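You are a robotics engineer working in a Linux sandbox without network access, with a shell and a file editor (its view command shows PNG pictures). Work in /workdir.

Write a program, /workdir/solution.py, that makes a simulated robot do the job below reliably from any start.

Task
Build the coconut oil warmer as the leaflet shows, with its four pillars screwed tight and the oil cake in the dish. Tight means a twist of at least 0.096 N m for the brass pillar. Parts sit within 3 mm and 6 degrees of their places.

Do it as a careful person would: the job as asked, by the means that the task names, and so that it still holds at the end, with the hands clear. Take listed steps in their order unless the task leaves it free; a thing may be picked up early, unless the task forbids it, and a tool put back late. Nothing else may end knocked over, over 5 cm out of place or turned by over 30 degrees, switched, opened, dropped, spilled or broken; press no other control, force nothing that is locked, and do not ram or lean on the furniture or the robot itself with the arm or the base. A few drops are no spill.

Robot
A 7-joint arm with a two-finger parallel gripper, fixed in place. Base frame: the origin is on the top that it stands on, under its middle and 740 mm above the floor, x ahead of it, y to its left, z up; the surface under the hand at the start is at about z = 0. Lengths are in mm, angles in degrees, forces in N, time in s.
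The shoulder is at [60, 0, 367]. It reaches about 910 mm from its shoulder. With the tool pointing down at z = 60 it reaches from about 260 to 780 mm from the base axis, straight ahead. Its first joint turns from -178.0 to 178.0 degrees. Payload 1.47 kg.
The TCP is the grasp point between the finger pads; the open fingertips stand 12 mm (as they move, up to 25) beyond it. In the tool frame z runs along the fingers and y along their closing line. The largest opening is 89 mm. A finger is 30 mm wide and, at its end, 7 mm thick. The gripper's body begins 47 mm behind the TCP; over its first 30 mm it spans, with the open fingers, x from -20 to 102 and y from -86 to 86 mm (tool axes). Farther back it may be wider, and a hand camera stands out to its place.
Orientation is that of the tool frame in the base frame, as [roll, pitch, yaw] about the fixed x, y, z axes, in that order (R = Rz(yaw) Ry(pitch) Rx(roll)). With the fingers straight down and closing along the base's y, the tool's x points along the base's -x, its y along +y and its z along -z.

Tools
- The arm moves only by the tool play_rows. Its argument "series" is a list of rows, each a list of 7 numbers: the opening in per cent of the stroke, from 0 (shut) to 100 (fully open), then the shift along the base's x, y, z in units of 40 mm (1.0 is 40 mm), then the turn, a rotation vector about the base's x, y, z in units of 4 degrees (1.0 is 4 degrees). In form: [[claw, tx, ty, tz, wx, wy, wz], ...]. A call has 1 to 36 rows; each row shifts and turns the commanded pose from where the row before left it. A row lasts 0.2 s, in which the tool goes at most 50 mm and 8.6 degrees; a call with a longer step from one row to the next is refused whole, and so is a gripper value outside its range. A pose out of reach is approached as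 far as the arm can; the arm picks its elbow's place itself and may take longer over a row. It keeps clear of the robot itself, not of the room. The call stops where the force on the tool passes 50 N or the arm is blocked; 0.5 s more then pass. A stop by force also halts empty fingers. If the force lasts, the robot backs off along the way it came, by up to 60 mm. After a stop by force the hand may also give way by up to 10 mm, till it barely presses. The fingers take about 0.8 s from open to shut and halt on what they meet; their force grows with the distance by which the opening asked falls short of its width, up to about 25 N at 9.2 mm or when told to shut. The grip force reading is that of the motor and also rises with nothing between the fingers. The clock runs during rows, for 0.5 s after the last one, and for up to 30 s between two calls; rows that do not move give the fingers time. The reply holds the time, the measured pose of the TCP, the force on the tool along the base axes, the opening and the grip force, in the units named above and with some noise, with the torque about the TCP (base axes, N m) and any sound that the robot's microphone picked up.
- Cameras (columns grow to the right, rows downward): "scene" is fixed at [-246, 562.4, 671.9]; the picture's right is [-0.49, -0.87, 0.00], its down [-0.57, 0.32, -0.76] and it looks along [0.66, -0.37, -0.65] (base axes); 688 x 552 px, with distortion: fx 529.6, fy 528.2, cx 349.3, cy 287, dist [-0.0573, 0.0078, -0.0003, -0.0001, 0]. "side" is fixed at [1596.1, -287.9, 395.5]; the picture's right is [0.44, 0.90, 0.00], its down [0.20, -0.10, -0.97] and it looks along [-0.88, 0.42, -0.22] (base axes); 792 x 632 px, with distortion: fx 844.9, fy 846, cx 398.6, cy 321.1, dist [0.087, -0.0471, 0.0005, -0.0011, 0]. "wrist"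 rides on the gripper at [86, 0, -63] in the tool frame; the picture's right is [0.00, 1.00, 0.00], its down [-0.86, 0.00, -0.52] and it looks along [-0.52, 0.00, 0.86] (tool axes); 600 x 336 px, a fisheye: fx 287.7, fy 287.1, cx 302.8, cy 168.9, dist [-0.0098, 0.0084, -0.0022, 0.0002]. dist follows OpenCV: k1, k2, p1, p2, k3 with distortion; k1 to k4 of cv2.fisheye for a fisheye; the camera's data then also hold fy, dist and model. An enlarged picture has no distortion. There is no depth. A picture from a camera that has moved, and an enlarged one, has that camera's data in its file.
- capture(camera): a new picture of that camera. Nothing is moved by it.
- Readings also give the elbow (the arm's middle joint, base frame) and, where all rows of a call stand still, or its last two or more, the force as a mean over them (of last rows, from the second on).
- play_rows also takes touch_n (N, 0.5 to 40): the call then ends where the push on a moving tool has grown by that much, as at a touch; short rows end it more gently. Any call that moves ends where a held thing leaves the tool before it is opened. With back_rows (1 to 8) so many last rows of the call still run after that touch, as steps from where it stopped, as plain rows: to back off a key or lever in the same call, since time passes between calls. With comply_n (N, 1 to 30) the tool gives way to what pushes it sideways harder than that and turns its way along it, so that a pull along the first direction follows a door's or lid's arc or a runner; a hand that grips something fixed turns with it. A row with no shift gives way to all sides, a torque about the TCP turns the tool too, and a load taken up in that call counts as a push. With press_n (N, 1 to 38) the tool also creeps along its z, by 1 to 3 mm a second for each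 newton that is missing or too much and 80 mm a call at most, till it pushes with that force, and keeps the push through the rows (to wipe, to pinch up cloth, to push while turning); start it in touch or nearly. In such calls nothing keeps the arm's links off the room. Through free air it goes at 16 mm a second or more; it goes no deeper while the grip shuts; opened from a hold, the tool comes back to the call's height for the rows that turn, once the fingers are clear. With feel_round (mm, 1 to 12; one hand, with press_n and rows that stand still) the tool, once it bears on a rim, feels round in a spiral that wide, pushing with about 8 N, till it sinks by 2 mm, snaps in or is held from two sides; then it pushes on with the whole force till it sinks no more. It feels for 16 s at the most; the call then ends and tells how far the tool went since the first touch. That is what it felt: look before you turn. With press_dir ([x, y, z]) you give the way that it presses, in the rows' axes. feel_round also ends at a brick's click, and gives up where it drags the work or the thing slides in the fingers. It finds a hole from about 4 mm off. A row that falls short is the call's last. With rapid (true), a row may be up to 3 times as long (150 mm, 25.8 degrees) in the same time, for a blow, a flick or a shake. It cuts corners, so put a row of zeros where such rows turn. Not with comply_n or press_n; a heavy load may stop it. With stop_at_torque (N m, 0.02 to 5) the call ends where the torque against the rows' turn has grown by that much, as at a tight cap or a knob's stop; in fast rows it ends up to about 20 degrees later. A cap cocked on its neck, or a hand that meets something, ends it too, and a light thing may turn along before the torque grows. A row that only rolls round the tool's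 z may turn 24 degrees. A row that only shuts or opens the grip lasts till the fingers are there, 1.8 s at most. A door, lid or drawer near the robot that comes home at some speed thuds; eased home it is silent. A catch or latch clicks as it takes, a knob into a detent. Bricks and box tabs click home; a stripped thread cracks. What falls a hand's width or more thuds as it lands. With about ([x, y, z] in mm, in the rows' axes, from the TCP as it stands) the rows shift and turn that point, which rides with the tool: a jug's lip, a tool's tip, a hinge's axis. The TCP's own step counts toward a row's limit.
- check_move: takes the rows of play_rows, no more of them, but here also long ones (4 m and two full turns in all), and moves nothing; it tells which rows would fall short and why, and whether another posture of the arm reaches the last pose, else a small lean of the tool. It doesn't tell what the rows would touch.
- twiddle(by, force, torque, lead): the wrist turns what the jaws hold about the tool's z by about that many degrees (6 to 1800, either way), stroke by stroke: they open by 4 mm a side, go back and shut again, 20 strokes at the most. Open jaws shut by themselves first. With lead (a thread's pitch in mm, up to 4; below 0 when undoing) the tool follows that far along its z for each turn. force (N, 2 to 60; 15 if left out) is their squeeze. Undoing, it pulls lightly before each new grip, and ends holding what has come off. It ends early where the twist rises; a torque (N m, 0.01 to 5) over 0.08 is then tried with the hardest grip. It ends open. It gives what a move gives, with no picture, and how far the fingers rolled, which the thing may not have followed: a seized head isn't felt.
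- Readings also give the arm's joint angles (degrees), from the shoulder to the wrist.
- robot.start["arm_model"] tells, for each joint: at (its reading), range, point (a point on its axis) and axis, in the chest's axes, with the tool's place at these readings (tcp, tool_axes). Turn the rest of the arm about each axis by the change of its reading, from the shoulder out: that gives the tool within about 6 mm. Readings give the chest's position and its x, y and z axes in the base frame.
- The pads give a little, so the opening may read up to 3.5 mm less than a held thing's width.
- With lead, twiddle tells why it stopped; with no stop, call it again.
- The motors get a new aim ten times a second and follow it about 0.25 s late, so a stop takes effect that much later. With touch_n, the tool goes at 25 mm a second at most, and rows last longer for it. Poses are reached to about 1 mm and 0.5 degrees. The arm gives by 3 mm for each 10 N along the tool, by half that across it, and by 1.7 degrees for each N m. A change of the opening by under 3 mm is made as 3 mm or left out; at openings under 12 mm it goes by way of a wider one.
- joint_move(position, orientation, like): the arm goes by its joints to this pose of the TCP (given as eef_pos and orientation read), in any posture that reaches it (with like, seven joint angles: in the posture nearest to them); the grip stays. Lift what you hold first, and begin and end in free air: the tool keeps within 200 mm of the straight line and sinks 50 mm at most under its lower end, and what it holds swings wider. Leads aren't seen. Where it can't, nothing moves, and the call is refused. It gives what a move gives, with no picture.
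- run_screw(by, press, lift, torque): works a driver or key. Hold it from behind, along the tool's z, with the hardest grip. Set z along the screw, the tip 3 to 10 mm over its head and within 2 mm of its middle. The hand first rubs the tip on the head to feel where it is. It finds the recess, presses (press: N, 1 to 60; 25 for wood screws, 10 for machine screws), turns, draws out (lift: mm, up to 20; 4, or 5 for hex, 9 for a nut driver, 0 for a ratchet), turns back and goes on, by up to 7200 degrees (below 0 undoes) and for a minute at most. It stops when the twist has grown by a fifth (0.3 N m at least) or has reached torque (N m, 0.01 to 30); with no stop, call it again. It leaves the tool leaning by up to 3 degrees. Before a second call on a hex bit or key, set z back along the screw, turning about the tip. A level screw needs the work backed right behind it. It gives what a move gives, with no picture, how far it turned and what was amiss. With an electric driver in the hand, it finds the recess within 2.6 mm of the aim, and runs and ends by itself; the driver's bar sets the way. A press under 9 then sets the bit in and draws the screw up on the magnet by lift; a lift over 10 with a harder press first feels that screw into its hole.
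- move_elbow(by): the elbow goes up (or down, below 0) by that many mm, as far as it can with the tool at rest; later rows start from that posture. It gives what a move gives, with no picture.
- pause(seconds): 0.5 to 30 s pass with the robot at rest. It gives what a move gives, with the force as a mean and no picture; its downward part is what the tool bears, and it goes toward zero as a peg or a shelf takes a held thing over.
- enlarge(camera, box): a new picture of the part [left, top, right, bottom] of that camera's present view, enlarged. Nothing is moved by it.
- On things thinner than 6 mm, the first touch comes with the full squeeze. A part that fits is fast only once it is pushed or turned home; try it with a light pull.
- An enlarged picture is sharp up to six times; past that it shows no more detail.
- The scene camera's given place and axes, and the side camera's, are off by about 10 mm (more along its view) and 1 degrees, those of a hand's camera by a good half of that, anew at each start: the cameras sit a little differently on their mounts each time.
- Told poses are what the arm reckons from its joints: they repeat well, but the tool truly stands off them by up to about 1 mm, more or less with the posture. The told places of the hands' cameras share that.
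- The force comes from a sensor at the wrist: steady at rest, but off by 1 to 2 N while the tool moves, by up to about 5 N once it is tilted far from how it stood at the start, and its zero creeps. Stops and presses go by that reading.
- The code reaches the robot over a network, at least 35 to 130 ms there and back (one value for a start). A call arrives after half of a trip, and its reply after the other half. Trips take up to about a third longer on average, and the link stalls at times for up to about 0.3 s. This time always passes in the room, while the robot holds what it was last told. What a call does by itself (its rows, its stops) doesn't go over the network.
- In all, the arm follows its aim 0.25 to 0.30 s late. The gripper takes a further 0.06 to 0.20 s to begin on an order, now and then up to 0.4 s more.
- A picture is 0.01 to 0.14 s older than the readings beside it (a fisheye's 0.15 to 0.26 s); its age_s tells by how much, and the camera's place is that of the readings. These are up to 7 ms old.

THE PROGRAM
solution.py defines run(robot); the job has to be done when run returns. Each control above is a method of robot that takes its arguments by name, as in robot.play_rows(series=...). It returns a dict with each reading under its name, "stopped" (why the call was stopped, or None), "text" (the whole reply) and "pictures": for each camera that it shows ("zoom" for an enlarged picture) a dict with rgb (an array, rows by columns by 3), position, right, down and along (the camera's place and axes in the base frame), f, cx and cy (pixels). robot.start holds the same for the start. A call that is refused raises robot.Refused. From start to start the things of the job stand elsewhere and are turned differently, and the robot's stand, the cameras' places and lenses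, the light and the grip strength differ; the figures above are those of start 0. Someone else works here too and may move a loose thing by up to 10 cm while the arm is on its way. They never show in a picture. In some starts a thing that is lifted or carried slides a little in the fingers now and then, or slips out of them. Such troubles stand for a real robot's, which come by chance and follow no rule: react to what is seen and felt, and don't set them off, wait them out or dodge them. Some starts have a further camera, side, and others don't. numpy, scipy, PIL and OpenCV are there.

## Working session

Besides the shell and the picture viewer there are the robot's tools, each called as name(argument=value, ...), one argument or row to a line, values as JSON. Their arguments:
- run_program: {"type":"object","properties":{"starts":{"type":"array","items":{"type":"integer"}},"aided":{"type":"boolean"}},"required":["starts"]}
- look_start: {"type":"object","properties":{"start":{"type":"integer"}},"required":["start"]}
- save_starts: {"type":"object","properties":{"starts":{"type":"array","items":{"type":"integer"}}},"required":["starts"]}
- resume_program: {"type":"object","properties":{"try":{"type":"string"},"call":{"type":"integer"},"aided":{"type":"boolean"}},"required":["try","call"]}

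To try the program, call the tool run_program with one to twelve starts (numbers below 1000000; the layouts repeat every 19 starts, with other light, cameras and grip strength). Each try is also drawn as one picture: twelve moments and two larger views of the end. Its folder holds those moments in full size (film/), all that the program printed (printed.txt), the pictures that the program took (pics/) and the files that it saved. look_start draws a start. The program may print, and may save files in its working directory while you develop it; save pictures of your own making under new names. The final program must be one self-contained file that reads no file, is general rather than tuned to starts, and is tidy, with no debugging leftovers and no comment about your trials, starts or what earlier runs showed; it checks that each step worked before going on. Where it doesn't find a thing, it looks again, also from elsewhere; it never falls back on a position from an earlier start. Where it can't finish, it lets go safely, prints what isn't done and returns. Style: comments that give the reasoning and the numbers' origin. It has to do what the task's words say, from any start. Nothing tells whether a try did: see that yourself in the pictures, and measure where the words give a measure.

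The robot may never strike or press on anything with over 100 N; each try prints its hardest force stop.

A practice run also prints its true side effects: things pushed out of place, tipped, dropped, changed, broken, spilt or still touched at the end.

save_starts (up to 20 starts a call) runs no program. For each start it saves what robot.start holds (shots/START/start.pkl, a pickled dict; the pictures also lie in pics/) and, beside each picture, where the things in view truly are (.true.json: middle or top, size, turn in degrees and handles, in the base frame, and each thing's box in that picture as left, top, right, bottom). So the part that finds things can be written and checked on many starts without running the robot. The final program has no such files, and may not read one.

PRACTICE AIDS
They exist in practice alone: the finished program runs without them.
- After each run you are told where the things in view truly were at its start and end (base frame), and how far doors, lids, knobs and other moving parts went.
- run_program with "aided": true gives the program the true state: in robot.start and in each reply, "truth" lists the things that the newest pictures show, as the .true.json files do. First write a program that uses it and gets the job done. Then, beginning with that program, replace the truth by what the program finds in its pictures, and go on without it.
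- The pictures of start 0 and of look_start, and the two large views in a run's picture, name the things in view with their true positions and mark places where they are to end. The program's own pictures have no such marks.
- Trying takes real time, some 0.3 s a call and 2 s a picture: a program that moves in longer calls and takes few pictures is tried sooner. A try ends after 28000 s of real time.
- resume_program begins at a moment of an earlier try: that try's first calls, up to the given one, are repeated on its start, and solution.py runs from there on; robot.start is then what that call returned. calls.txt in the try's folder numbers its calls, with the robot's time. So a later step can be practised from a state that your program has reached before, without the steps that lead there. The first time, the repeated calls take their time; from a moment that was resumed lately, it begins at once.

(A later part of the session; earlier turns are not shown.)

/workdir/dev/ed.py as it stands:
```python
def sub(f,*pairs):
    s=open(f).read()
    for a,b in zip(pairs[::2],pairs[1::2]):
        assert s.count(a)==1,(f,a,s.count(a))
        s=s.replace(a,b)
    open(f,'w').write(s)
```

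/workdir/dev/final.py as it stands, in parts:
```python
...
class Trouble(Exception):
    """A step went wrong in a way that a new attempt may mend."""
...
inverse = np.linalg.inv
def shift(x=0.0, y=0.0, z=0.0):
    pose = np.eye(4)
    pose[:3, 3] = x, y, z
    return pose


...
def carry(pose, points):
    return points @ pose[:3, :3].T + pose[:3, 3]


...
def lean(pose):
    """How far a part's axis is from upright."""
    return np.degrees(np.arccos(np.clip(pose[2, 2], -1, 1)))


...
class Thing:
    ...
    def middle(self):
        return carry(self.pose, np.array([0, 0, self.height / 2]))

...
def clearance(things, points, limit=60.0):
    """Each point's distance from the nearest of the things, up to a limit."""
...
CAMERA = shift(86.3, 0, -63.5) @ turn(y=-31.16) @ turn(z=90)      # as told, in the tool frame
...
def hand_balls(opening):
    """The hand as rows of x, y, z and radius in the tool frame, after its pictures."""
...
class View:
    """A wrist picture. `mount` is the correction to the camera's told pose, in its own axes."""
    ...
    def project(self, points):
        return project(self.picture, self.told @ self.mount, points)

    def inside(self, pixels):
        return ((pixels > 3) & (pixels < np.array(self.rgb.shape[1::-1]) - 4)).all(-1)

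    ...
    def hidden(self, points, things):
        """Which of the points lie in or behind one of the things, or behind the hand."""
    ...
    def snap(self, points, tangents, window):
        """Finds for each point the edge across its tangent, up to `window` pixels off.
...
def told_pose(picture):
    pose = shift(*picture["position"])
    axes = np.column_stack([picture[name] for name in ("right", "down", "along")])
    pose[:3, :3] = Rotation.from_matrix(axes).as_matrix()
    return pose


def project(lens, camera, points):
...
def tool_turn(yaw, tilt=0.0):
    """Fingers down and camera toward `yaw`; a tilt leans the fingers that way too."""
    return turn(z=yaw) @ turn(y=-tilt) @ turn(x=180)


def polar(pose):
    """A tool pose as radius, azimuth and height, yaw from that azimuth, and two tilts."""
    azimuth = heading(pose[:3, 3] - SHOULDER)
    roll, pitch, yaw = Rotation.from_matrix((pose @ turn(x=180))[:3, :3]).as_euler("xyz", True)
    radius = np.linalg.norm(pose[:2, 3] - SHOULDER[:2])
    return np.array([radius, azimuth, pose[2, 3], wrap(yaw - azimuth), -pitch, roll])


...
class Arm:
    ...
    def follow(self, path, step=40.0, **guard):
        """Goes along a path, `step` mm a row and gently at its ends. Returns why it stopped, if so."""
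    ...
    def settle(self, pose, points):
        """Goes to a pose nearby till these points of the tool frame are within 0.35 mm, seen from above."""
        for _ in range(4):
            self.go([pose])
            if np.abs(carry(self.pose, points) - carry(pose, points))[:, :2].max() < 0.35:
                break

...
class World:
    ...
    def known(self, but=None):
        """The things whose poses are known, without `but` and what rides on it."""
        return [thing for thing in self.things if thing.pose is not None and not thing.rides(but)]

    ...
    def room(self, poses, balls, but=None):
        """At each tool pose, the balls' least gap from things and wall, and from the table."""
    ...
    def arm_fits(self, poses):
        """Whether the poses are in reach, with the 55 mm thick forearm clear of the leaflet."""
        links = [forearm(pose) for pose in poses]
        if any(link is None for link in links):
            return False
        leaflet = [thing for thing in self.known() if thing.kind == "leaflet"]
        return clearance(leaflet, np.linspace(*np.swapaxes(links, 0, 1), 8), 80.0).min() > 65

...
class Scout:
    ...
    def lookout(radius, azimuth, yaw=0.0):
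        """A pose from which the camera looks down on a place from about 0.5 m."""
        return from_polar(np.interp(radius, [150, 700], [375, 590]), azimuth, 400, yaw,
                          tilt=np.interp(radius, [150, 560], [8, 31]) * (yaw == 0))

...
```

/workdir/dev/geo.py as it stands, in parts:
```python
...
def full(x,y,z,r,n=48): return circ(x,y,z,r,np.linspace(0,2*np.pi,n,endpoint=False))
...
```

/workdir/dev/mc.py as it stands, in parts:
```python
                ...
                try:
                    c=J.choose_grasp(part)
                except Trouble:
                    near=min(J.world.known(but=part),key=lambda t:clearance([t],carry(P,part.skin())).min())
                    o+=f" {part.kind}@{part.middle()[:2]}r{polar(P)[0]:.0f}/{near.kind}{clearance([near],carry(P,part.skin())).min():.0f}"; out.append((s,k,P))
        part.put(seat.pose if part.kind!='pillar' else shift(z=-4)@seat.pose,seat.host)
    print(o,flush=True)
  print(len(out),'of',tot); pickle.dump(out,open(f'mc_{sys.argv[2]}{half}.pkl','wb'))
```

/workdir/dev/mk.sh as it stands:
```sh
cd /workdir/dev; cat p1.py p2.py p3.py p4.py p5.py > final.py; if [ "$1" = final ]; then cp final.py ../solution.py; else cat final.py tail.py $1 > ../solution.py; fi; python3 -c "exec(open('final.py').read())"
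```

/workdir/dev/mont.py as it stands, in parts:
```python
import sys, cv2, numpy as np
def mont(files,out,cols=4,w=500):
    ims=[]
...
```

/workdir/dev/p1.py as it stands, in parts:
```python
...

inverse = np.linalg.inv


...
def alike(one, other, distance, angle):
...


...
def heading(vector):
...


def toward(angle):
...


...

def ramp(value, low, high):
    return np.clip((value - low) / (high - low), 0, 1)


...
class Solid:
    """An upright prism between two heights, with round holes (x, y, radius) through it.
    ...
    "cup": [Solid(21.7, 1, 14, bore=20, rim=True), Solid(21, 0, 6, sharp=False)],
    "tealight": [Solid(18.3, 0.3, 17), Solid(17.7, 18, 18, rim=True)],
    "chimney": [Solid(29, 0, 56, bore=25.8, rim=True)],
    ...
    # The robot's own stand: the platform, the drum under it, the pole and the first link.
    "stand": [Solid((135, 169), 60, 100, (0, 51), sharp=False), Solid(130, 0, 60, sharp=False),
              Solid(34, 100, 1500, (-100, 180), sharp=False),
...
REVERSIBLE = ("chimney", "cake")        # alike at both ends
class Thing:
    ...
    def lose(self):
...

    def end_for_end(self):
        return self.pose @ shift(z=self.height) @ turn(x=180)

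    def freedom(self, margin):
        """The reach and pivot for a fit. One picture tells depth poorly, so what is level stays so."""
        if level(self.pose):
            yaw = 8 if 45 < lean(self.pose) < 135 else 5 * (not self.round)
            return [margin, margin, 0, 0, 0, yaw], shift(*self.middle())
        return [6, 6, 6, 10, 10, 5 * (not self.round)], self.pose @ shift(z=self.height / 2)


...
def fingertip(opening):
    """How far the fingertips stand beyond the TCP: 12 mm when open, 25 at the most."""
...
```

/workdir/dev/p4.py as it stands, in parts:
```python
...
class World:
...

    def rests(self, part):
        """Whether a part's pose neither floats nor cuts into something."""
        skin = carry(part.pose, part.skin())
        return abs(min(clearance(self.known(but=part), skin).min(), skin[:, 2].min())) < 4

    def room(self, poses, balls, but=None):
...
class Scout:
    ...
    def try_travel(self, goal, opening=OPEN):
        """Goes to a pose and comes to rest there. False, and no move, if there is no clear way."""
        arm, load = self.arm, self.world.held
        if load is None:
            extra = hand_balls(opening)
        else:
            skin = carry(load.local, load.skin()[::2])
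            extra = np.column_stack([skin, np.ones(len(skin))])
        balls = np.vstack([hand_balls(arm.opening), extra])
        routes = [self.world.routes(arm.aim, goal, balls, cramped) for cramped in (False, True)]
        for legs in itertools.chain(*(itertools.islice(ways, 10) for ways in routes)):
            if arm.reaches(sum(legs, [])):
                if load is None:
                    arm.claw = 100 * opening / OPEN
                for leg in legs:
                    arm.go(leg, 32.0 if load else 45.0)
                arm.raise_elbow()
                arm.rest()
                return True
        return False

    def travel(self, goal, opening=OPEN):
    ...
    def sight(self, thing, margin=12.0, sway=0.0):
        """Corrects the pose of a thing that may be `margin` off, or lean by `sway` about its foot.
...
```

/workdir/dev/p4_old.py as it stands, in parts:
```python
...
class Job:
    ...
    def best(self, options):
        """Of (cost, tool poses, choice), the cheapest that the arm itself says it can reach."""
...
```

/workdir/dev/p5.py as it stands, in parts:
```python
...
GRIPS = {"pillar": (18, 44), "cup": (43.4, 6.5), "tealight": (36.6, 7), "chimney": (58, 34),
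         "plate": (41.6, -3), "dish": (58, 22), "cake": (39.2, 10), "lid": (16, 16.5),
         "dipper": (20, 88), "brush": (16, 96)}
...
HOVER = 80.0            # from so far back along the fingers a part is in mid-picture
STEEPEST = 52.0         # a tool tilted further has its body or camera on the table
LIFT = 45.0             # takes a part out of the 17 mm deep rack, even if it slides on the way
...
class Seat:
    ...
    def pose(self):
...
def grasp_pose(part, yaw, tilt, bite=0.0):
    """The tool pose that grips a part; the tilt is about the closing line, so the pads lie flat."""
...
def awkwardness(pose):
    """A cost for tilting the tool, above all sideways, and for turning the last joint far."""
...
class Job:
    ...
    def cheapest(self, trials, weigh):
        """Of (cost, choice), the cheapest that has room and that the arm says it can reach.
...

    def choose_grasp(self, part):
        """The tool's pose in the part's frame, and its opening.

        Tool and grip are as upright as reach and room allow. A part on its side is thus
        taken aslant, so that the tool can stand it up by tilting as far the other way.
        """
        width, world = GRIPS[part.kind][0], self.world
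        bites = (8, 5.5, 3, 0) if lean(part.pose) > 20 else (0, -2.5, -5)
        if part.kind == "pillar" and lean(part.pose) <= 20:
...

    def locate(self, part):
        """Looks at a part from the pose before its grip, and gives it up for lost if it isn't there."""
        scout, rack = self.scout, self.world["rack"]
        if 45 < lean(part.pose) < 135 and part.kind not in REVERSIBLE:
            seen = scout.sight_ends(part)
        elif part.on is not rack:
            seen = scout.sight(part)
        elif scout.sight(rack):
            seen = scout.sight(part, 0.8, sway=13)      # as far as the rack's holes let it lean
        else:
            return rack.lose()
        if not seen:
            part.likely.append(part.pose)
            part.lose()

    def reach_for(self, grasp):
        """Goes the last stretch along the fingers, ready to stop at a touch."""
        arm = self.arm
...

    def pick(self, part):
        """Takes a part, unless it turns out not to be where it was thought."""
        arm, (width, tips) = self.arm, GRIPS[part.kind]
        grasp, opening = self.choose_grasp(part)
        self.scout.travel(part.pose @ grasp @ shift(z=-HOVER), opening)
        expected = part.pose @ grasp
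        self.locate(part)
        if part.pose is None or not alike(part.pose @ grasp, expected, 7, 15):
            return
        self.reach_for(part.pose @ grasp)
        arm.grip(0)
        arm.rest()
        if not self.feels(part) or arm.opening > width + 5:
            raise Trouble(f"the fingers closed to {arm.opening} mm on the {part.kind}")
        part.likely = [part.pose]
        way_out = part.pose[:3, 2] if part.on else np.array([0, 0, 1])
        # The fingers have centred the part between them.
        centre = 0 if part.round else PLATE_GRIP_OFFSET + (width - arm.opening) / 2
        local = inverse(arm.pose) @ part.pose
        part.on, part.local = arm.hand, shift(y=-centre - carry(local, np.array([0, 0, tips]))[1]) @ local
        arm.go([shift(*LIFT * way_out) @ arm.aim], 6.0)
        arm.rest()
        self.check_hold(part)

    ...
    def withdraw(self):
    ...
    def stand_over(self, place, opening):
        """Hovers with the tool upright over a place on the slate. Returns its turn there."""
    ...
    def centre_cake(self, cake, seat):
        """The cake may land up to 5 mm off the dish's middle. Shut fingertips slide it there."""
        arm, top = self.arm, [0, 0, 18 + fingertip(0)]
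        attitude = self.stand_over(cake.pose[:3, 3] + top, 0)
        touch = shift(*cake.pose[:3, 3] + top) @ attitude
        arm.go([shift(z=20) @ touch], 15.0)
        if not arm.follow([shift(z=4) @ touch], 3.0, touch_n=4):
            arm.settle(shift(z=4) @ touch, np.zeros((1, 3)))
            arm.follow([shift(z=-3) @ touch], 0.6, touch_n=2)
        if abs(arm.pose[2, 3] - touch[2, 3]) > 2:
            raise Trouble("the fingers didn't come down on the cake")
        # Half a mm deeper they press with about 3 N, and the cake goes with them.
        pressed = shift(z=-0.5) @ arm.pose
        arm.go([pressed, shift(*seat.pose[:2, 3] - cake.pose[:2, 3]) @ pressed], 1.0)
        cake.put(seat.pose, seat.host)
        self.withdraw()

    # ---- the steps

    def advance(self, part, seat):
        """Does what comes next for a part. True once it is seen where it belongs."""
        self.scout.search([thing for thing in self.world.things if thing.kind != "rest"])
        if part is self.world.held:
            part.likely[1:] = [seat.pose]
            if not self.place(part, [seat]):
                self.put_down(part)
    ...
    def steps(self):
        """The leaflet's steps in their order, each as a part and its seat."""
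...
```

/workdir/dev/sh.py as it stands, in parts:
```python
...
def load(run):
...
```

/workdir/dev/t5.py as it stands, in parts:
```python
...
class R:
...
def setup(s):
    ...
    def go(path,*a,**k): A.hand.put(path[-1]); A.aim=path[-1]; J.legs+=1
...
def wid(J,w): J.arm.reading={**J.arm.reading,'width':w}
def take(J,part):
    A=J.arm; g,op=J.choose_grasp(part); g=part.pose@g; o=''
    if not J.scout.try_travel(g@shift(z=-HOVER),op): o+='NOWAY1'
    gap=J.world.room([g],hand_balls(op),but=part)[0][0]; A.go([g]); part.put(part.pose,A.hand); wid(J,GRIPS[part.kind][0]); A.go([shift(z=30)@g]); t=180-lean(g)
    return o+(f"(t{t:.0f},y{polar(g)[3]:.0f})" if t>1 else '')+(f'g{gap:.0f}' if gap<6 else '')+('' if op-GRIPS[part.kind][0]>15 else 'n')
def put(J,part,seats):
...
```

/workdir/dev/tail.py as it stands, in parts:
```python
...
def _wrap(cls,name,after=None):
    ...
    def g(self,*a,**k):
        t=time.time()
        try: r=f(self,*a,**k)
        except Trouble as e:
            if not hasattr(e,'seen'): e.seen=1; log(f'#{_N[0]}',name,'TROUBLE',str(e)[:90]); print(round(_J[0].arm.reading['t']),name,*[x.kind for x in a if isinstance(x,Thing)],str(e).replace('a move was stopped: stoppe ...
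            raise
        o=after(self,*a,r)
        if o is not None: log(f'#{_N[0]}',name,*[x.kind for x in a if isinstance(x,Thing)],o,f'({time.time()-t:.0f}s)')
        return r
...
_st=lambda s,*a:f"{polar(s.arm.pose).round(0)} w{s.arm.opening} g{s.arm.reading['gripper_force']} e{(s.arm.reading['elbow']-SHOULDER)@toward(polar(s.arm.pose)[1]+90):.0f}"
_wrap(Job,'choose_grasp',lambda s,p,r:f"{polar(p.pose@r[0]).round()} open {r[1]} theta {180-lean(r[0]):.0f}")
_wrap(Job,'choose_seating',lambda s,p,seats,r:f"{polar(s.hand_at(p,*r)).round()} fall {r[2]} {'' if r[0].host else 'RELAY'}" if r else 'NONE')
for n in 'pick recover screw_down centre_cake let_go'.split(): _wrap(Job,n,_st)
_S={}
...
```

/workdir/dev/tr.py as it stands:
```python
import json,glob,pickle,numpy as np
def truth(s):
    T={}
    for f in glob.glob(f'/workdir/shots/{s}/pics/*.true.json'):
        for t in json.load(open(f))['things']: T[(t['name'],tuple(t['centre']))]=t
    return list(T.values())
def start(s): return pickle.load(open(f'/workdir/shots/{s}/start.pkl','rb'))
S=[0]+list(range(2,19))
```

```bash
cd /workdir/dev; cp p5.py p5_022.py; cat > e.py <<'E'
from ed import sub
s=open('p5.py').read()
a=s.index('    def choose_grasp(self, part):'); b=s.index('    def locate(self, part):')
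s=s[:a]+'''    def way_out(self, part, grasp, balls):
        """The shift that frees a gripped part: up, or from under an overhang back along the fingers."""
        world, skin = self.world, carry(part.pose, part.skin())
        back = -grasp[:3, 2]
        for way in [part.pose[:3, 2]] if part.on else [np.array([0, 0, 1]), back, back * [1, 1, 0.3]]:
            shifts = [shift(*share * LIFT * way) for share in (0.5, 1)]
            poses = [move @ grasp for move in shifts]
            if (world.arm_fits(poses) and world.room(poses, balls, but=part)[0].min() > 2.5
                    and (part.on or clearance(world.known(but=part), carry(shifts[0], skin)).min() > -2)):
                return shifts[1]
        return None

    def choose_grasp(self, part):
        """The tool's pose in the part's frame, its opening and its way out.

        Tool and grip are as upright as reach and room allow. A part on its side is thus
        taken aslant, so that the tool can stand it up by tilting as far the other way.
        """
        width, world = GRIPS[part.kind][0], self.world
        # Grips to try, the best first: how far up the part, and how much deeper along the fingers.
        ups = (0, 12, 24, -24) if part.kind == "pillar" else (0,)
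        bites = (8, 5.5, 3, 0) if lean(part.pose) > 20 else (0, -2.5, -5)

        def weigh(yaw, tilt, up):
            for bite, gap in itertools.product(bites, (8, 4)):
                grasp = shift(*up * part.pose[:3, 2]) @ grasp_pose(part, yaw, tilt, bite)
                poses = [grasp @ shift(z=-back) for back in (HOVER, 45, 25, 10, 0)]
                if not world.arm_fits(poses[::4]):
                    return None
                balls = hand_balls(width + 2 * gap)
                gaps, floor = (np.min(room) for room in world.room(poses, balls, but=part))
                own = clearance([part], carry(grasp, balls[:, :3])) - balls[:, 3]
                if gaps > 2.5 and floor > 1.5 and own.min() > -1:
                    out = self.way_out(part, grasp, balls)
                    if out is not None:
                        cost = 2 * max(0, 12 - gaps) + 8 - gap + 20 * bites.index(bite)
                        return cost, poses + [out @ grasp], (inverse(part.pose) @ grasp, width + 2 * gap, out)
            return None

        angles = itertools.product(range(0, 360, 10 if part.round else 90), range(-140, 141, 5))
        choice = self.cheapest([(awkwardness(grasp_pose(part, yaw, tilt)) + tilt ** 2 / 60 + 2 * abs(up)
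                                 + 200 * (abs(tilt) > STEEPEST - 5), (yaw, tilt, up))
                                for yaw, tilt in angles for up in ups], weigh)
        if choice is None:
            raise Trouble(f"the hand has no way to the {part.kind}")
        return choice

'''+s[b:]
open('p5.py','w').write(s)
sub('p5.py','grasp, opening = self.choose_grasp(part)','grasp, opening, out = self.choose_grasp(part)',
'''        way_out = part.pose[:3, 2] if part.on else np.array([0, 0, 1])
''','','arm.go([shift(*LIFT * way_out) @ arm.aim], 6.0)','arm.go([out @ arm.aim], 6.0)')
sub('t5.py','g,op=J.choose_grasp(part)','g,op,out=J.choose_grasp(part)','A.go([shift(z=30)@g])','A.go([out@g])')
E
python3 e.py; sh mk.sh; cat > mc2.py <<'E'
from t5 import *
import pickle,warnings; warnings.simplefilter('ignore')
half=int(sys.argv[1]); C=pickle.load(open(f'mc_{sys.argv[2]}{half}.pkl','rb'))
if sys.argv[2]=='m' and half==0: C.append((14,10,shift(8.6,208.4)))
bad=[]
for s,k,P in C:
    J=setup(s); st=J.steps()
    for part,seat in st[:k]: part.put(seat.pose if part.kind!='pillar' else shift(z=-4)@seat.pose,seat.host)
    part,seat=st[k]; part.put(P)
    if polar(shift(*part.middle()))[0]>850: continue
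    J.arm.go([J.scout.lookout(*polar(P)[:2])]); wid(J,88); t=time.time()
    try: o=take(J,part); r=put(J,part,[seat]); o+='RELAY' if r is None else r
    except Trouble: o='NO'; bad.append((s,k,P))
    print(s,part.kind[:3],part.middle()[:2],o,f'{time.time()-t:.0f}s',end='; ',flush=True)
print('\n',len(bad),'of',len(C)); pickle.dump(bad,open(f'mc_{sys.argv[2]}b{half}.pkl','wb'))
E
export OMP_NUM_THREADS=1 OPENBLAS_NUM_THREADS=1; for m in m l; do (timeout 260 python3 mc2.py 0 $m > mc0.txt &  timeout 260 python3 mc2.py 1 $m > mc1.txt; wait); cat mc0.txt mc1.txt; done
```

```text
9 tea [423. 276.] (t15,y-3)g3f4 3s; 14 lid [  9. 208.] NO 3s; 
 1 of 9
2 lid [425. 257.] (t35,y-64)g5 4s; 14 lid [409. 216.] (t40,y7)g3 3s; 16 lid [513.  98.] (t25,y39)g4 1s; 
 0 of 8
0 pil [286. 215.] (t20,y-35)RELAY 4s; 0 pil [231. 393.] NO 24s; 0 pil [242. 203.] RELAY 2s; 0 pil [340. 232.] NO 26s; 0 pil [182. 244.] NO 16s; 3 pil [410.  57.] (t46,y-136)g3n 1s; 3 pil [501.  68.] (t46,y-26)g3 2s; 5 pil [ 90. 175.] NO 8s; 5 pil [382. 257.] RELAY 6s; 5 pil [203. 257.] (t28,y-15)g4nRELAY 9s; 7 pil [382. 240.] NO 26s; 7 pil [268. 122.] NO 10s; 7 pil [352. 196.] RELAY 6s; 7 pil [266. 344.] (t20,y30)g5nRELAY 8s; 7 pil [278. 287.] (t5,y83)g4nRELAY 10s; 9 pil [447. 136.] NO 16s; 11 pil [564. 250.] (t27,y40)g3nRELAY 14s; 11 pil [710. 338.] (t14,y-28)g3nRELAY 4s; 13 pil [773. 344.] NO 5s; 13 pil [564. 338.] NO 19s; 13 pil [558. 374.] RELAY 5s; 15 pil [581. 305.] NO 17s; 15 pil [534. 231.] (t46,y-72)g3 2s; 15 pil [602. 340.] (t22,y9)g3nRELAY 7s; 2 pil [671. 304.] NO 16s; 2 pil [784. 215.] (t22,y86)g6nRELAY 5s; 2 pil [532. 295.] NO 22s; 4 pil [480.  71.] (t50,y-156)g5 2s; 4 pil [156. -33.] NO 5s; 6 pil [ 470. -178.] (t45,y136)g3n 2s; 6 pil [ 542. -121.] (t46,y-56)g3 2s; 6 pil [309.  47.] (t27,y-16)g4nRELAY 9s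; 8 pil [ 582. -583.] NO 7s; 8 pil [ 390. -474.] (t28,y3)g5nRELAY 11s; 8 pil [ 368. -462.] NO 12s; 8 pil [ 438. -478.] (t11,y-35)g4RELAY 15s; 8 pil [ 472. -434.] NO 20s; 8 pil [ 461. -495.] NO 10s; 10 pil [ 511. -162.] (t45,y-51)g3 2s; 10 pil [ 709. -272.] (t14,y7)g3nRELAY 8s; 10 pil [ 667. -253.] NO 10s; 10 pil [ 543. -254.] (t20,y1)g3nRELAY 8s; 10 pil [ 675. -180.] NO 15s; 10 pil [ 579. -224.] (t45,y34)g4n 1s; 10 pil [ 766. -325.] NO 4s; 10 pil [ 764. -145.] (t10,y3)g3nRELAY 2s; 12 pil [589.  79.] (t45,y-24) 1s; 14 pil [580. 272.] (t14,y26)g5nRELAY 6s; 14 pil [663. 115.] NO 15s; 14 pil [585. 283.] (t28,y36)g5nRELAY 14s; 14 pil [577. 202.] g3nRELAY 9s; 14 pil [594. 169.] RELAY 5s; 14 pil [682. 113.] g5RELAY 1s; 
```

```bash
cd /workdir/dev; cat sh.py | head -30; ls ../runs/022_start14/pics | tail -12; cat > t17.py <<'E'
from sh import *
import json
from PIL import Image
run='022_start14'; D=load(run); d=D[-1]
f=sorted(glob.glob(f'/workdir/runs/{run}/pics/*_wrist.json'))[-1]; print(f)
j=json.load(open(f)); j['rgb']=np.array(Image.open(f[:-4]+'png').convert('RGB')); v=View(j,d['mount'],d['balls']); print(v.eye)
im=cv2.resize(j['rgb'],None,fx=4,fy=4,interpolation=cv2.INTER_CUBIC)
for z,c in((60,(255,0,0)),(100,(0,255,0))):
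    P=np.array([(x,220,z) for x in range(-135,136,5)]+[(x,y,z) for x in(-135,135) for y in range(100,221,5)],float)
    for u in v.project(P): cv2.circle(im,tuple((u*4+1.5).astype(int).tolist()),2,c,-1)
Image.fromarray(im[850:,650:1750]).save('/workdir/v/a.png')
E
python3 t17.py
```

```text
import sys,pickle,glob
exec(open('/workdir/dev/final.py').read())
from mont import mont
np.set_printoptions(precision=2,suppress=True,linewidth=170)
def load(run):
    D=pickle.load(open(glob.glob(f'/workdir/runs/{run}*')[0]+'/fits.pkl','rb')) if not run.endswith('pkl') else pickle.load(open(run,'rb'))
    return D
def vw(d):
    p=dict(d['pic']); p['rgb']=cv2.imdecode(p['rgb'],1); return View(p,d['mount'],d['balls'])
def draw(v,things,others=[],k=2):
    im=cv2.resize(v.picture['rgb'][...,::-1],None,fx=k,fy=k,interpolation=cv2.INTER_CUBIC)
    if things:
      for u in v.project(v.outline(things,others)[0]): cv2.circle(im,(int((u[0]*k+(k-1)/2)*16),int((u[1]*k+(k-1)/2)*16)),40,(255,0,255),-1,cv2.LINE_AA,4)
    return im
TH=lambda L:[Thing(k,p) for k,p in L]
if __name__=='__main__':
    D={d['id']:d for d in load(sys.argv[1]+'/fits.pkl' if '/' in sys.argv[1] else sys.argv[1])}; ims=[]
    for i in sys.argv[4:]:
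        d=D[int(i)]; f=d['fits'][-1] if d['fits'] else None
        im=draw(vw(d),[Thing(f['kind'],f['p1'])]+TH(f['riders']),TH(f['others'])) if f else draw(vw(d),[])
        cv2.putText(im,i,(10,50),0,1.6,(0,0,255),3); ims.append(im)
    mont(ims,'/workdir/v/a.png',int(sys.argv[2]),int(sys.argv[3]))
510_zoom.json
510_zoom.png
511_zoom.json
511_zoom.png
516_zoom.json
516_zoom.png
528_zoom.json
528_zoom.png
532_wrist.json
532_wrist.png
533_zoom.json
533_zoom.png
/workdir/runs/022_start14/pics/532_wrist.json
[ 44.37 499.08 478.25]
```

View /workdir/v/a.png

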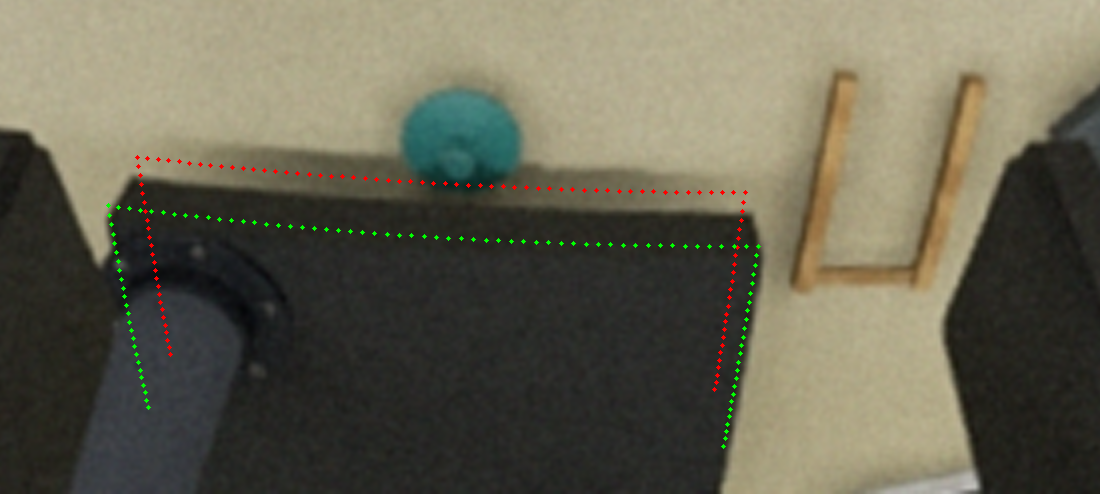

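```bash
cd /workdir/dev; cat > t17.py <<'E'
from sh import *
import json
from PIL import Image
ims=[]
for run in sorted(r.split('/')[-1] for r in glob.glob('/workdir/runs/022*')+glob.glob('/workdir/runs/019*')):
    try: D=load(run)
    except: continue
    d=D[-1]; best=None
    for f in sorted(glob.glob(f'/workdir/runs/{run}/pics/*_wrist.json'))[1:]:
        j=json.load(open(f)); cam=told_pose(j)@d['mount']
        for c in ((135,220,80),(135,-118,80)):
            u=project(j,cam,np.array(c,float)); sc=np.linalg.norm((cam[:3,3]-c)[:2])*(40<u[0]<560 and 30<u[1]<300)*(cam[0,3]>200 or abs(cam[1,3]-51)>250)
            if sc>(best[0] if best else 0): best=sc,f,j,cam,u
    if not best: continue
    _,f,j,cam,u0=best; rgb=np.array(Image.open(f[:-4]+'png').convert('RGB')); rgb=(255*(rgb/255.)**.55).astype(np.uint8)
    im=cv2.resize(rgb,None,fx=5,fy=5,interpolation=cv2.INTER_CUBIC)
    for z,c in((76,(255,0,0)),(100,(0,255,0))):
        P=np.array([(x,y,z) for x in range(-135,136,10) for y in(220,-118)]+[(135,y,z) for y in range(-118,221,10)],float)
        for u in project(j,cam,P): cv2.circle(im,tuple((u*5+2).astype(int).tolist()),2,c,-1)
    ims.append(cv2.getRectSubPix(im,(400,300),tuple((u0*5).tolist()))[...,::-1].copy())
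print(len(ims)); mont(ims[:12],'/workdir/v/a.png',4,400)
E
python3 t17.py
```

```text
14
```

View /workdir/v/a.png

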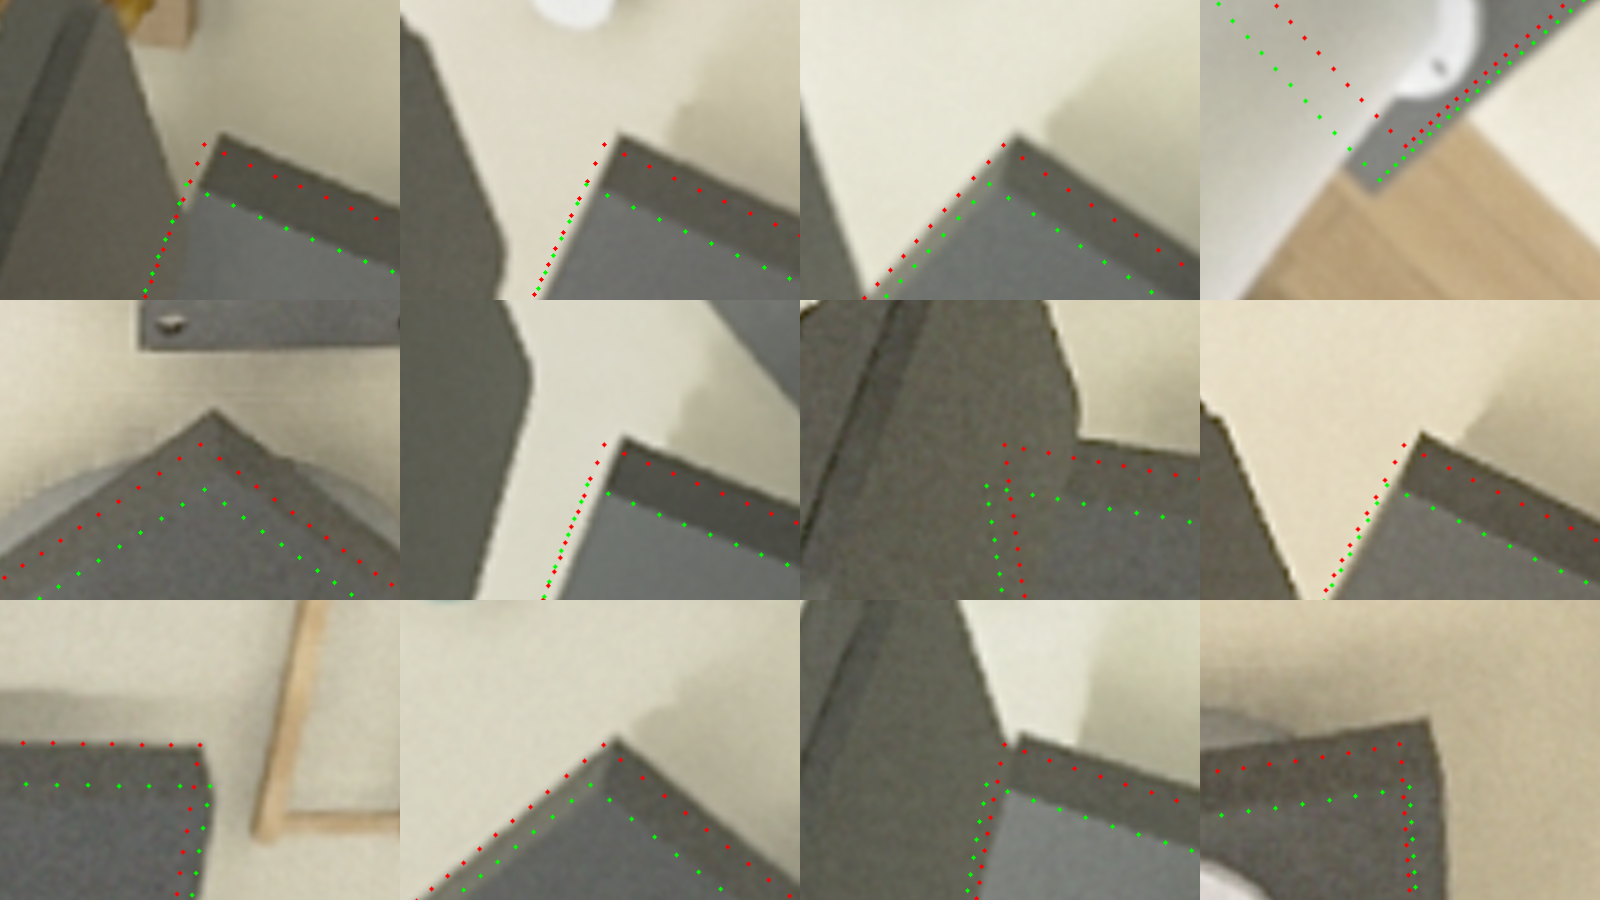

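```bash
cd /workdir/dev; cat > t18.py <<'E'
from sh import *
import json
from PIL import Image
V=[]
for run in sorted(r.split('/')[-1] for r in glob.glob('/workdir/runs/022*')+glob.glob('/workdir/runs/019*')+glob.glob('/workdir/runs/021*')):
    try: D=load(run)
    except: continue
    d=D[-1]
    for f in sorted(glob.glob(f'/workdir/runs/{run}/pics/*_wrist.json'))[1:]:
        j=json.load(open(f)); j['rgb']=np.array(Image.open(f[:-4]+'png').convert('RGB'))
        b=hand_balls(88); b[:,:3]=carry(told_pose(j)@inverse(CAMERA),b[:,:3]); V.append((run,View(j,d['mount'],b)))
print(len(V))
def edges(p):
    xa,xb,ya,yb,zl,zh=p; t=np.linspace(.04,.96,24)[:,None]; E=[]
    for z in(zl,zh):
        C=np.array([(xb,ya,z),(xb,yb,z),(xa,yb,z),(xa,ya,z)])
        for k in(0,1,3):
            a,b=C[k],C[(k+1)%4]; n=np.cross(b-a,[0,0,1]); E.append((a+t*(b-a),(b-a)/np.linalg.norm(b-a),n,z==zl))
    return E
p=np.array([-135,135,-130,212,62,100.])
for win in(6,4,2.5,2):
    obs=[]
    for run,v in V:
        for k,(P,T,n,low) in enumerate(edges(p)):
            if low and (v.eye-P[0])@n<0: continue
            ix=np.flatnonzero(v.inside(v.project(P))&~v.hidden(P,[]))
            if len(ix)<4: continue
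            fo,px,nr=v.snap(P[ix],np.tile(T,(len(ix),1)),win)
            if len(fo)>3: obs.append((v,k,ix[fo],px,nr))
    def err(p):
        E=edges(p); return np.concatenate([((v.project(E[k][0][ix])-px)*nr).sum(1) for v,k,ix,px,nr in obs])
    r=least_squares(err,p,loss='cauchy',f_scale=.5); p=r.x; print(win,p,len(r.fun),np.median(np.abs(r.fun)))
E=edges(p)
for k in range(6):
    e=[np.median(((v.project(E[k][0][ix])-px)*nr).sum(1)) for v,kk,ix,px,nr in obs if kk==k]; print(k,len(e),np.percentile(e,[10,50,90]) if e else '')
E
python3 t18.py
```

```text
84
6 [-128.41  138.37 -130.01  216.4    68.27  101.46] 2924 0.3306155538000428
4 [-128.32  138.44 -130.    216.47   68.38  101.47] 2819 0.310336701874773
2.5 [-128.37  138.41 -130.    216.45   68.36  101.43] 2811 0.3112628302760194
2 [-128.42  138.41 -130.    216.45   68.35  101.42] 2805 0.30946538772374743
0 47 [-0.35  0.03  0.77]
1 25 [-0.42  0.06  0.69]
2 9 [-0.84  0.01  0.28]
3 44 [-0.46  0.    0.55]
4 32 [-0.58  0.11  1.05]
5 16 [-0.46  0.1   0.45]
```

```bash
cd /workdir/dev; python3 - <<'E'
from ed import sub
sub('p1.py','Solid((135, 169), 60, 100, (0, 51), sharp=False), Solid(130, 0, 60, sharp=False)','Solid((134, 174), 68, 102, (5, 43), sharp=False), Solid(130, 0, 68, sharp=False)')
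E
sh mk.sh; cat > t19.py <<'E'
from t5 import *
for y in(214,208.4,204,200,195,190):
  for kind,k in(('lid',10),('tealight',5),('cup',4)):
    J=setup(14); st=J.steps()
    for part,seat in st[:k]: part.put(seat.pose if part.kind!='pillar' else shift(z=-4)@seat.pose,seat.host)
    part,seat=st[k]; part.put(shift(8.6,y)); J.arm.go([J.scout.lookout(*polar(part.pose)[:2])]); wid(J,88); t=time.time()
    try: o=take(J,part); r=put(J,part,[seat]); o+='RELAY' if r is None else r
    except Trouble: o='NO'
    print(y,kind,o,end='; ')
  print()
E
python3 t19.py;  python3 t5.py 4 6 8 14 16
```

```text
214 lid (t40,y-13)g5; 214 tealight (t35,y-13)f6; 214 cup (t30,y-13)g4RELAY; 
208.4 lid (t45,y-13)g5; 208.4 tealight (t40,y-13)RELAY; 208.4 cup (t35,y-14)g4RELAY; 
204 lid NO; 204 tealight (t40,y-14)g5RELAY; 204 cup (t40,y-14)g5RELAY; 
200 lid NO; 200 tealight (t50,y157)RELAY; 200 cup (t50,y157)RELAY; 
195 lid NO; 195 tealight (t50,y157)RELAY; 195 cup (t50,y157)RELAY; 
190 lid NO; 190 tealight NO; 190 cup NO; 
4: pil(t10,y161) pil(t5,y23) pil pil cup teaf2 chi(t10,y0) pla dis cakf19 lid dip bru 94 12s
6: pil pil pil pil cup tea(t15,y4)f4 chi(t35,y-0) pla dis(t25,y-2) cak(t10,y-0)f20 lid(t20,y-2) dip bru 89 11s
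8: pil(t10,y17) pil pil pil(t10,y1) cup tea(t10,y4)f4 chi plaNOWAY2 dis cakf19 lid dip bru 88 14s
14: pil(t5,y9) pil pil pil cup teaf2 chi pla dis cakf19 lid dip bru 89 10s
16: pil(t5,y17) pil pil pil(t5,y2) cup teaf2 chi pla dis(t5,y4) cakf19 lid(t20,y10) dip bru 92 11s
```

```bash
cd /workdir/dev; cat > e.py <<'E'
from ed import sub
s=open('p5.py').read()
a=s.index('    def way_out(self'); b=s.index('    def choose_grasp(self')
s=s[:a]+'''    def way_out(self, part, grasp, balls):
        """The shift that frees a gripped part: straight out, or from under an overhang aslant."""
        ways = [part.pose[:3, 2]]
        if part.on is None:
            ways = [UP] + [0.9 * toward(angle) + 0.45 * UP for angle in range(0, 360, 30)]
            # The part needs less room than the hand, since it may start in touch with something.
            balls = np.vstack([balls, part.balls(inverse(grasp) @ part.pose, -4)])
        most, best = 0, None
        for way in ways:
            poses = [shift(*share * LIFT * way) @ grasp for share in (0.25, 0.6, 1)]
            gaps = self.world.room(poses, balls, but=part)[0]
            if gaps.min() > 2.5 and gaps[-1] > most and self.world.arm_fits(poses[2:]):
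                most, best = gaps[-1], shift(*LIFT * way)
            if most > 15:
                break
        return best

'''+s[b:]
open('p5.py','w').write(s)
sub('p1.py','''inverse = np.linalg.inv
''','''UP = np.array([0.0, 0.0, 1.0])
inverse = np.linalg.inv
''','''    def end_for_end(self):''','''    def balls(self, pose, radius):
        """Its skin at a pose as rows of x, y, z and radius, to be kept clear along with the hand."""
        skin = carry(pose, self.skin()[::2])
        return np.column_stack([skin, np.full(len(skin), radius)])

    def end_for_end(self):''')
sub('p4.py','''        if load is None:
            extra = hand_balls(opening)
        else:
            skin = carry(load.local, load.skin()[::2])
            extra = np.column_stack([skin, np.ones(len(skin))])
        balls = np.vstack([hand_balls(arm.opening), extra])
''','''        balls = np.vstack([hand_balls(arm.opening), load.balls(load.local, 1) if load else hand_balls(opening)])
''')
E
python3 e.py; sh mk.sh; export OMP_NUM_THREADS=1 OPENBLAS_NUM_THREADS=1; (python3 t19.py > mc0.txt; python3 t5.py 0 2 3 4 5 6 7 >> mc0.txt) &  python3 t5.py 8 9 10 11 12 13 14 15 16 17 18; wait; cat mc0.txt
```

```text
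8: pil(t10,y17) pil pil pil(t10,y1) cup tea(t10,y4)f4 chi pla dis cakf19 lid dip bru 90 11s
9: pil pil pil pil cup teaf2 chi pla(t5,y22) dis cakf19 lid dip bru 87 11s
10: pil(t15,y-20) pil pil pil(t10,y4) cup teaf2 chi pla dis cakf19 lid dip bru 92 11s
11: pil(t15,y-17) pil pil pil(t10,y-3) cup teaf2 chi pla dis cakf19 lid dip bru 91 11s
12: pil(t20,y18) pil(t5,y47) pil pil(t20,y-8) cup teaf2 chi pla dis(t30,y4) cakf19 lid dip bru(t5,y1) 86 11s
13: pil(t5,y-2) pil pil pil cup teaf2 chi pla dis cak(t15,y1)f20 lid dip bru 91 11s
14: pil(t5,y9) pil pil pil cup teaf2 chi pla dis cakf19 lid dip bru 89 10s
15: pil(t15,y8) pil(t5,y47) pil pil(t15,y2) cup teaf2 chi pla dis(t10,y1) cakf19 lid dip bru 88 10s
16: pil(t5,y17) pil pil pil(t5,y2) cup teaf2 chi pla dis(t5,y4) cakf19 lid(t20,y10) dip bru 91 11s
17: pil pil pil pil cup teaf2 chi pla(t10,y52) dis cak(t20,y-2)f20 lid dip bru 85 10s
18: pil(t10,y21) pil pil pil(t10,y-5) cup teaf2 chi pla dis(t40,y5) cakf19 lid dip bru 87 11s
214 lid (t40,y-13)g5; 214 tealight (t35,y-13)f6; 214 cup (t30,y-13)g4RELAY; 
208.4 lid (t45,y-13)g5; 208.4 tealight (t40,y-13)RELAY; 208.4 cup (t35,y-14)g4RELAY; 
204 lid NO; 204 tealight (t40,y-14)g5RELAY; 204 cup (t40,y-14)g5RELAY; 
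200 lid NO; 200 tealight (t50,y157)RELAY; 200 cup (t50,y157)RELAY; 
195 lid NO; 195 tealight (t50,y157)RELAY; 195 cup (t50,y157)RELAY; 
190 lid NO; 190 tealight NO; 190 cup NO; 
0: pil pil pil pil cup teaf2 chi(t40,y-0) pla dis(t5,y1) cakf19 lid(t20,y0) dip bru 90 11s
2: pil(t5,y-1) pil pil pil cup teaf2 chi pla(t15,y-6) dis(t30,y2) cakf19 lid dip bru 88 11s
3: pil pil pil pil cup teaf2 chi pla dis cak(t25,y-3)f20 lid(t20,y1) dip bru 93 12s
4: pil(t10,y161) pil(t5,y23) pil pil cup teaf2 chi(t10,y0) pla dis cakf19 lid dip bru 94 12s
5: pil pil pil pil cup tea(t30,y1)f4 chi pla(t25,y5) dis(t20,y2) cakf19 lid dip bru 90 11s
6: pil pil pil pil cup tea(t15,y4)f4 chi(t35,y-0) pla dis(t25,y-2) cak(t10,y-0)f20 lid(t20,y-2) dip bru 89 11s
7: pil(t10,y-8) pil pil pil(t5,y-33) cup teaf2 chi(t10,y-1) pla dis(t20,y-6) cakf19 lid dip bru 89 12s
```

```bash
cd /workdir/dev; cat > e.py <<'E'
from ed import sub
sub('p1.py','''def ramp(value''','''def lying(pose):
    return 45 < lean(pose) < 135


def ramp(value''','yaw = 8 if 45 < lean(self.pose) < 135 else','yaw = 8 if lying(self.pose) else')
sub('p4.py','''    def rests(self, part):
        """Whether a part's pose neither floats nor cuts into something."""
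        skin = carry(part.pose, part.skin())
        return abs(min(clearance(self.known(but=part), skin).min(), skin[:, 2].min())) < 4
''','''    def gap(self, part, move=0):
        """A part's least distance from the other things, were it moved so; below 0 if it is sunk in one."""
        return clearance(self.known(but=part), carry(part.pose, part.skin()) + move).min()

    def rests(self, part):
        """Whether a part's pose neither floats nor cuts into something."""
        return abs(min(self.gap(part), carry(part.pose, part.skin())[:, 2].min())) < 4
''')
sub('p5.py','''        if part.on is None:
            ways = [UP]''','''        if part.on is None and self.world.gap(part) > -4:
            ways = [UP]''',
'if 45 < lean(part.pose) < 135 and part.kind not in REVERSIBLE:','if lying(part.pose) and part.kind not in REVERSIBLE:',
'''        choice = self.cheapest([(awkwardness(grasp_pose(part, yaw, tilt)) + tilt ** 2 / 60 + 2 * abs(up)
                                 + 200 * (abs(tilt) > STEEPEST - 5), (yaw, tilt, up))
                                for yaw, tilt in angles for up in ups], weigh)
        if choice is None:
            raise Trouble(f"the hand has no way to the {part.kind}")
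        return choice
''','''        return self.cheapest([(awkwardness(grasp_pose(part, yaw, tilt)) + tilt ** 2 / 60 + 2 * abs(up)
                               + 200 * (abs(tilt) > STEEPEST - 5), (yaw, tilt, up))
                              for yaw, tilt in angles for up in ups], weigh)
''','''"""The tool's pose in the part's frame, its opening and its way out.
''','''"""The tool's pose in the part's frame, its opening and its way out; None if there is no room.
''',
'''    def locate(self, part):
        """Looks at a part from the pose before its grip, and gives it up for lost if it isn't there."""
        scout, rack = self.scout, self.world["rack"]
''','''    def approach(self, part, grasp, opening):
        """Hovers before a tool pose in a part's frame, and looks. False if the part lies otherwise."""
        scout, rack, expected = self.scout, self.world["rack"], part.pose @ grasp
        scout.travel(expected @ shift(z=-HOVER), opening)
''','''            return rack.lose()
        if not seen:
            part.likely.append(part.pose)
            part.lose()
''','''            rack.lose()
            return False
        if not seen:
            part.likely.append(part.pose)
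            part.lose()
        return seen and alike(part.pose @ grasp, expected, 7, 15)
''','''        grasp, opening, out = self.choose_grasp(part)
        self.scout.travel(part.pose @ grasp @ shift(z=-HOVER), opening)
        expected = part.pose @ grasp
        self.locate(part)
        if part.pose is None or not alike(part.pose @ grasp, expected, 7, 15):
            return
''','''        choice = self.choose_grasp(part)
        if choice is None:
            return self.roll_clear(part)
        grasp, opening, out = choice
        if not self.approach(part, grasp, opening):
            return
''','''    def pick(self, part):
''','''    def drag(self, touch, move):
        """Sets the shut fingertips on a part's top, which they meet at `touch`, and moves them along."""
        arm = self.arm
        arm.go([shift(z=HOVER) @ touch])
        arm.go([shift(z=20) @ touch], 15.0)
        if not arm.follow([shift(z=4) @ touch], 3.0, touch_n=4):
            arm.settle(shift(z=4) @ touch, np.zeros((1, 3)))
            arm.follow([shift(z=-3) @ touch], 0.6, touch_n=2)
        if abs(arm.pose[2, 3] - touch[2, 3]) > 2:
            raise Trouble("the fingertips didn't come down on the part")
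        # Half a mm deeper they press with about 3 N, and the part goes with them.
        pressed = shift(z=-0.5) @ arm.pose
        arm.go([pressed, shift(*move) @ pressed], 1.0)
        self.withdraw()

    def roll_clear(self, part):
        """Rolls a part that the fingers can't get round away from what it lies against."""
        world, axis = self.world, part.pose[:3, 2]
        across = toward(heading(axis) + 90)
        way = max((across, -across), key=lambda side: world.gap(part, 15 * side))

        def weigh(lead, along, yaw):
            # It goes half as far as the fingertips, and has to stay under their 30 mm.
            place, move = part.middle() + along * axis - lead * way, 2 * (lead + 12) * way
            top = part.solids[0].radius + fingertip(0)
            touch = shift(*place + top * UP) @ tool_turn(heading(way) + yaw)
            poses = [shift(*offset) @ touch for offset in (HOVER * UP, 30 * UP, 0 * UP, move)]
            if (world.arm_fits(poses) and world.gap(part, move / 2) > -1
                    and world.room(poses, hand_balls(0), but=part)[0].min() > 1.5):
                return awkwardness(touch), poses, (inverse(part.pose) @ touch, move)
            return None

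        trials = itertools.product((4, 0, -4, -8), (0, 20, -20), (0, 180))
        choice = lying(part.pose) and self.cheapest([(abs(t[1]) - 4 * t[0], t) for t in trials], weigh)
        if not choice:
            part.lose()         # so that it is looked at anew
            raise Trouble(f"the hand has no way to the {part.kind}")
        touch, move = choice
        if self.approach(part, touch, 0):
            self.drag(part.pose @ touch, move)
            part.put(shift(*move / 2) @ part.pose)
            if not self.scout.sight(part):
                part.lose()

    def pick(self, part):
''')
s=open('p5.py').read()
a=s.index('        arm, top = self.arm, [0, 0, 18 + fingertip(0)]'); b=s.index('    # ---- the steps')
s=s[:a]+'''        top = (18 + fingertip(0)) * UP
        attitude = self.stand_over(cake.pose[:3, 3] + top, 0)
        self.drag(shift(*cake.pose[:3, 3] + top) @ attitude, seat.pose[:2, 3] - cake.pose[:2, 3])
        cake.put(seat.pose, seat.host)

'''+s[b:]
open('p5.py','w').write(s)
sub('t5.py','g,op,out=J.choose_grasp(part);','''c=J.choose_grasp(part)
    for _ in range(4):
        if c: break
        J.approach=lambda *a:True; J.drag=lambda t,m:print(f'roll{np.linalg.norm(m)/2:.0f}',end=' '); J.scout.sight=lambda p:1; J.roll_clear(part); c=J.choose_grasp(part)
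    if not c: raise Trouble()
    g,op,out=c;''')
sub('mc2.py',"part.middle()[:2],o","P[:2,3],o")
sub('mc.py','''                try:
                    c=J.choose_grasp(part)
                except Trouble:
''','''                if not J.choose_grasp(part):
''')
sub('tail.py','''theta {180-lean(r[0]):.0f}")''','''theta {180-lean(r[0]):.0f} out {r[2][:3,3].round()}" if r else 'NONE')''',"'pick recover screw_down","'pick drag recover screw_down")
E
python3 e.py; sh mk.sh; export OMP_NUM_THREADS=1 OPENBLAS_NUM_THREADS=1; for m in l; do (timeout 570 python3 mc2.py 0 $m > mc0.txt &  timeout 570 python3 mc2.py 1 $m > mc1.txt; wait); cat mc0.txt mc1.txt | tr ';' '\n' | grep "roll\|NO\| of " | tr '\n' ';'; done
```

```text
 roll4 roll8 0 pil [188. 382.] NO 71s; roll4 roll8 0 pil [340. 188.] (t22,y45)g3nRELAY 65s; roll4 0 pil [143. 223.] (t28,y-29)g4nRELAY 30s; roll12 7 pil [420. 215.] (t15,y-68)g5nRELAY 30s; roll4 roll8 7 pil [302. 151.] (t22,y12)g4nRELAY 25s; roll8 9 pil [491. 142.] (t28,y-7)g3nRELAY 24s; 13 pil [811. 320.] NO 6s; roll4 roll8 13 pil [563. 294.] (t22,y50)g4nRELAY 51s; roll12 15 pil [595. 347.] (t51,y33)g3n 20s; roll8 roll12 15 pil [584. 361.] (t5,y52)g3nRELAY 47s; 2 of 28;roll4 roll8 roll12 2 pil [631. 323.] g3RELAY 45s; roll8 2 pil [529. 251.] (t22,y58)g4nRELAY 32s; 4 pil [139.   9.] NO 6s; 8 pil [ 548. -612.] NO 7s; roll12 8 pil [ 407. -533.] (t5,y-5)g3nRELAY 18s; roll4 8 pil [ 344. -425.] NO 24s; roll4 8 pil [ 511. -412.] NO 42s; roll4 roll8 8 pil [ 438. -457.] (t22,y-2)g3nRELAY 25s; roll4 roll8 10 pil [ 704. -277.] (t28,y-6)g4nRELAY 29s; roll4 roll8 10 pil [ 644. -212.] (t10,y63)g3nRELAY 40s; 10 pil [ 728. -301.] NO 4s; roll8 roll8 14 pil [623. 134.] (t20,y-39)g3nRELAY 37s; roll4 16 pil [624. 109.] NO 41s; 16 pil [839. 130.] NO 7s; roll4 roll8 16 pil [690.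  60.] (t21,y-19)g3nRELAY 40s; 16 pil [828. 122.] NO 6s; roll8 18 pil [595. 354.] (t45,y-59)g4n 17s; 8 of 34;
```

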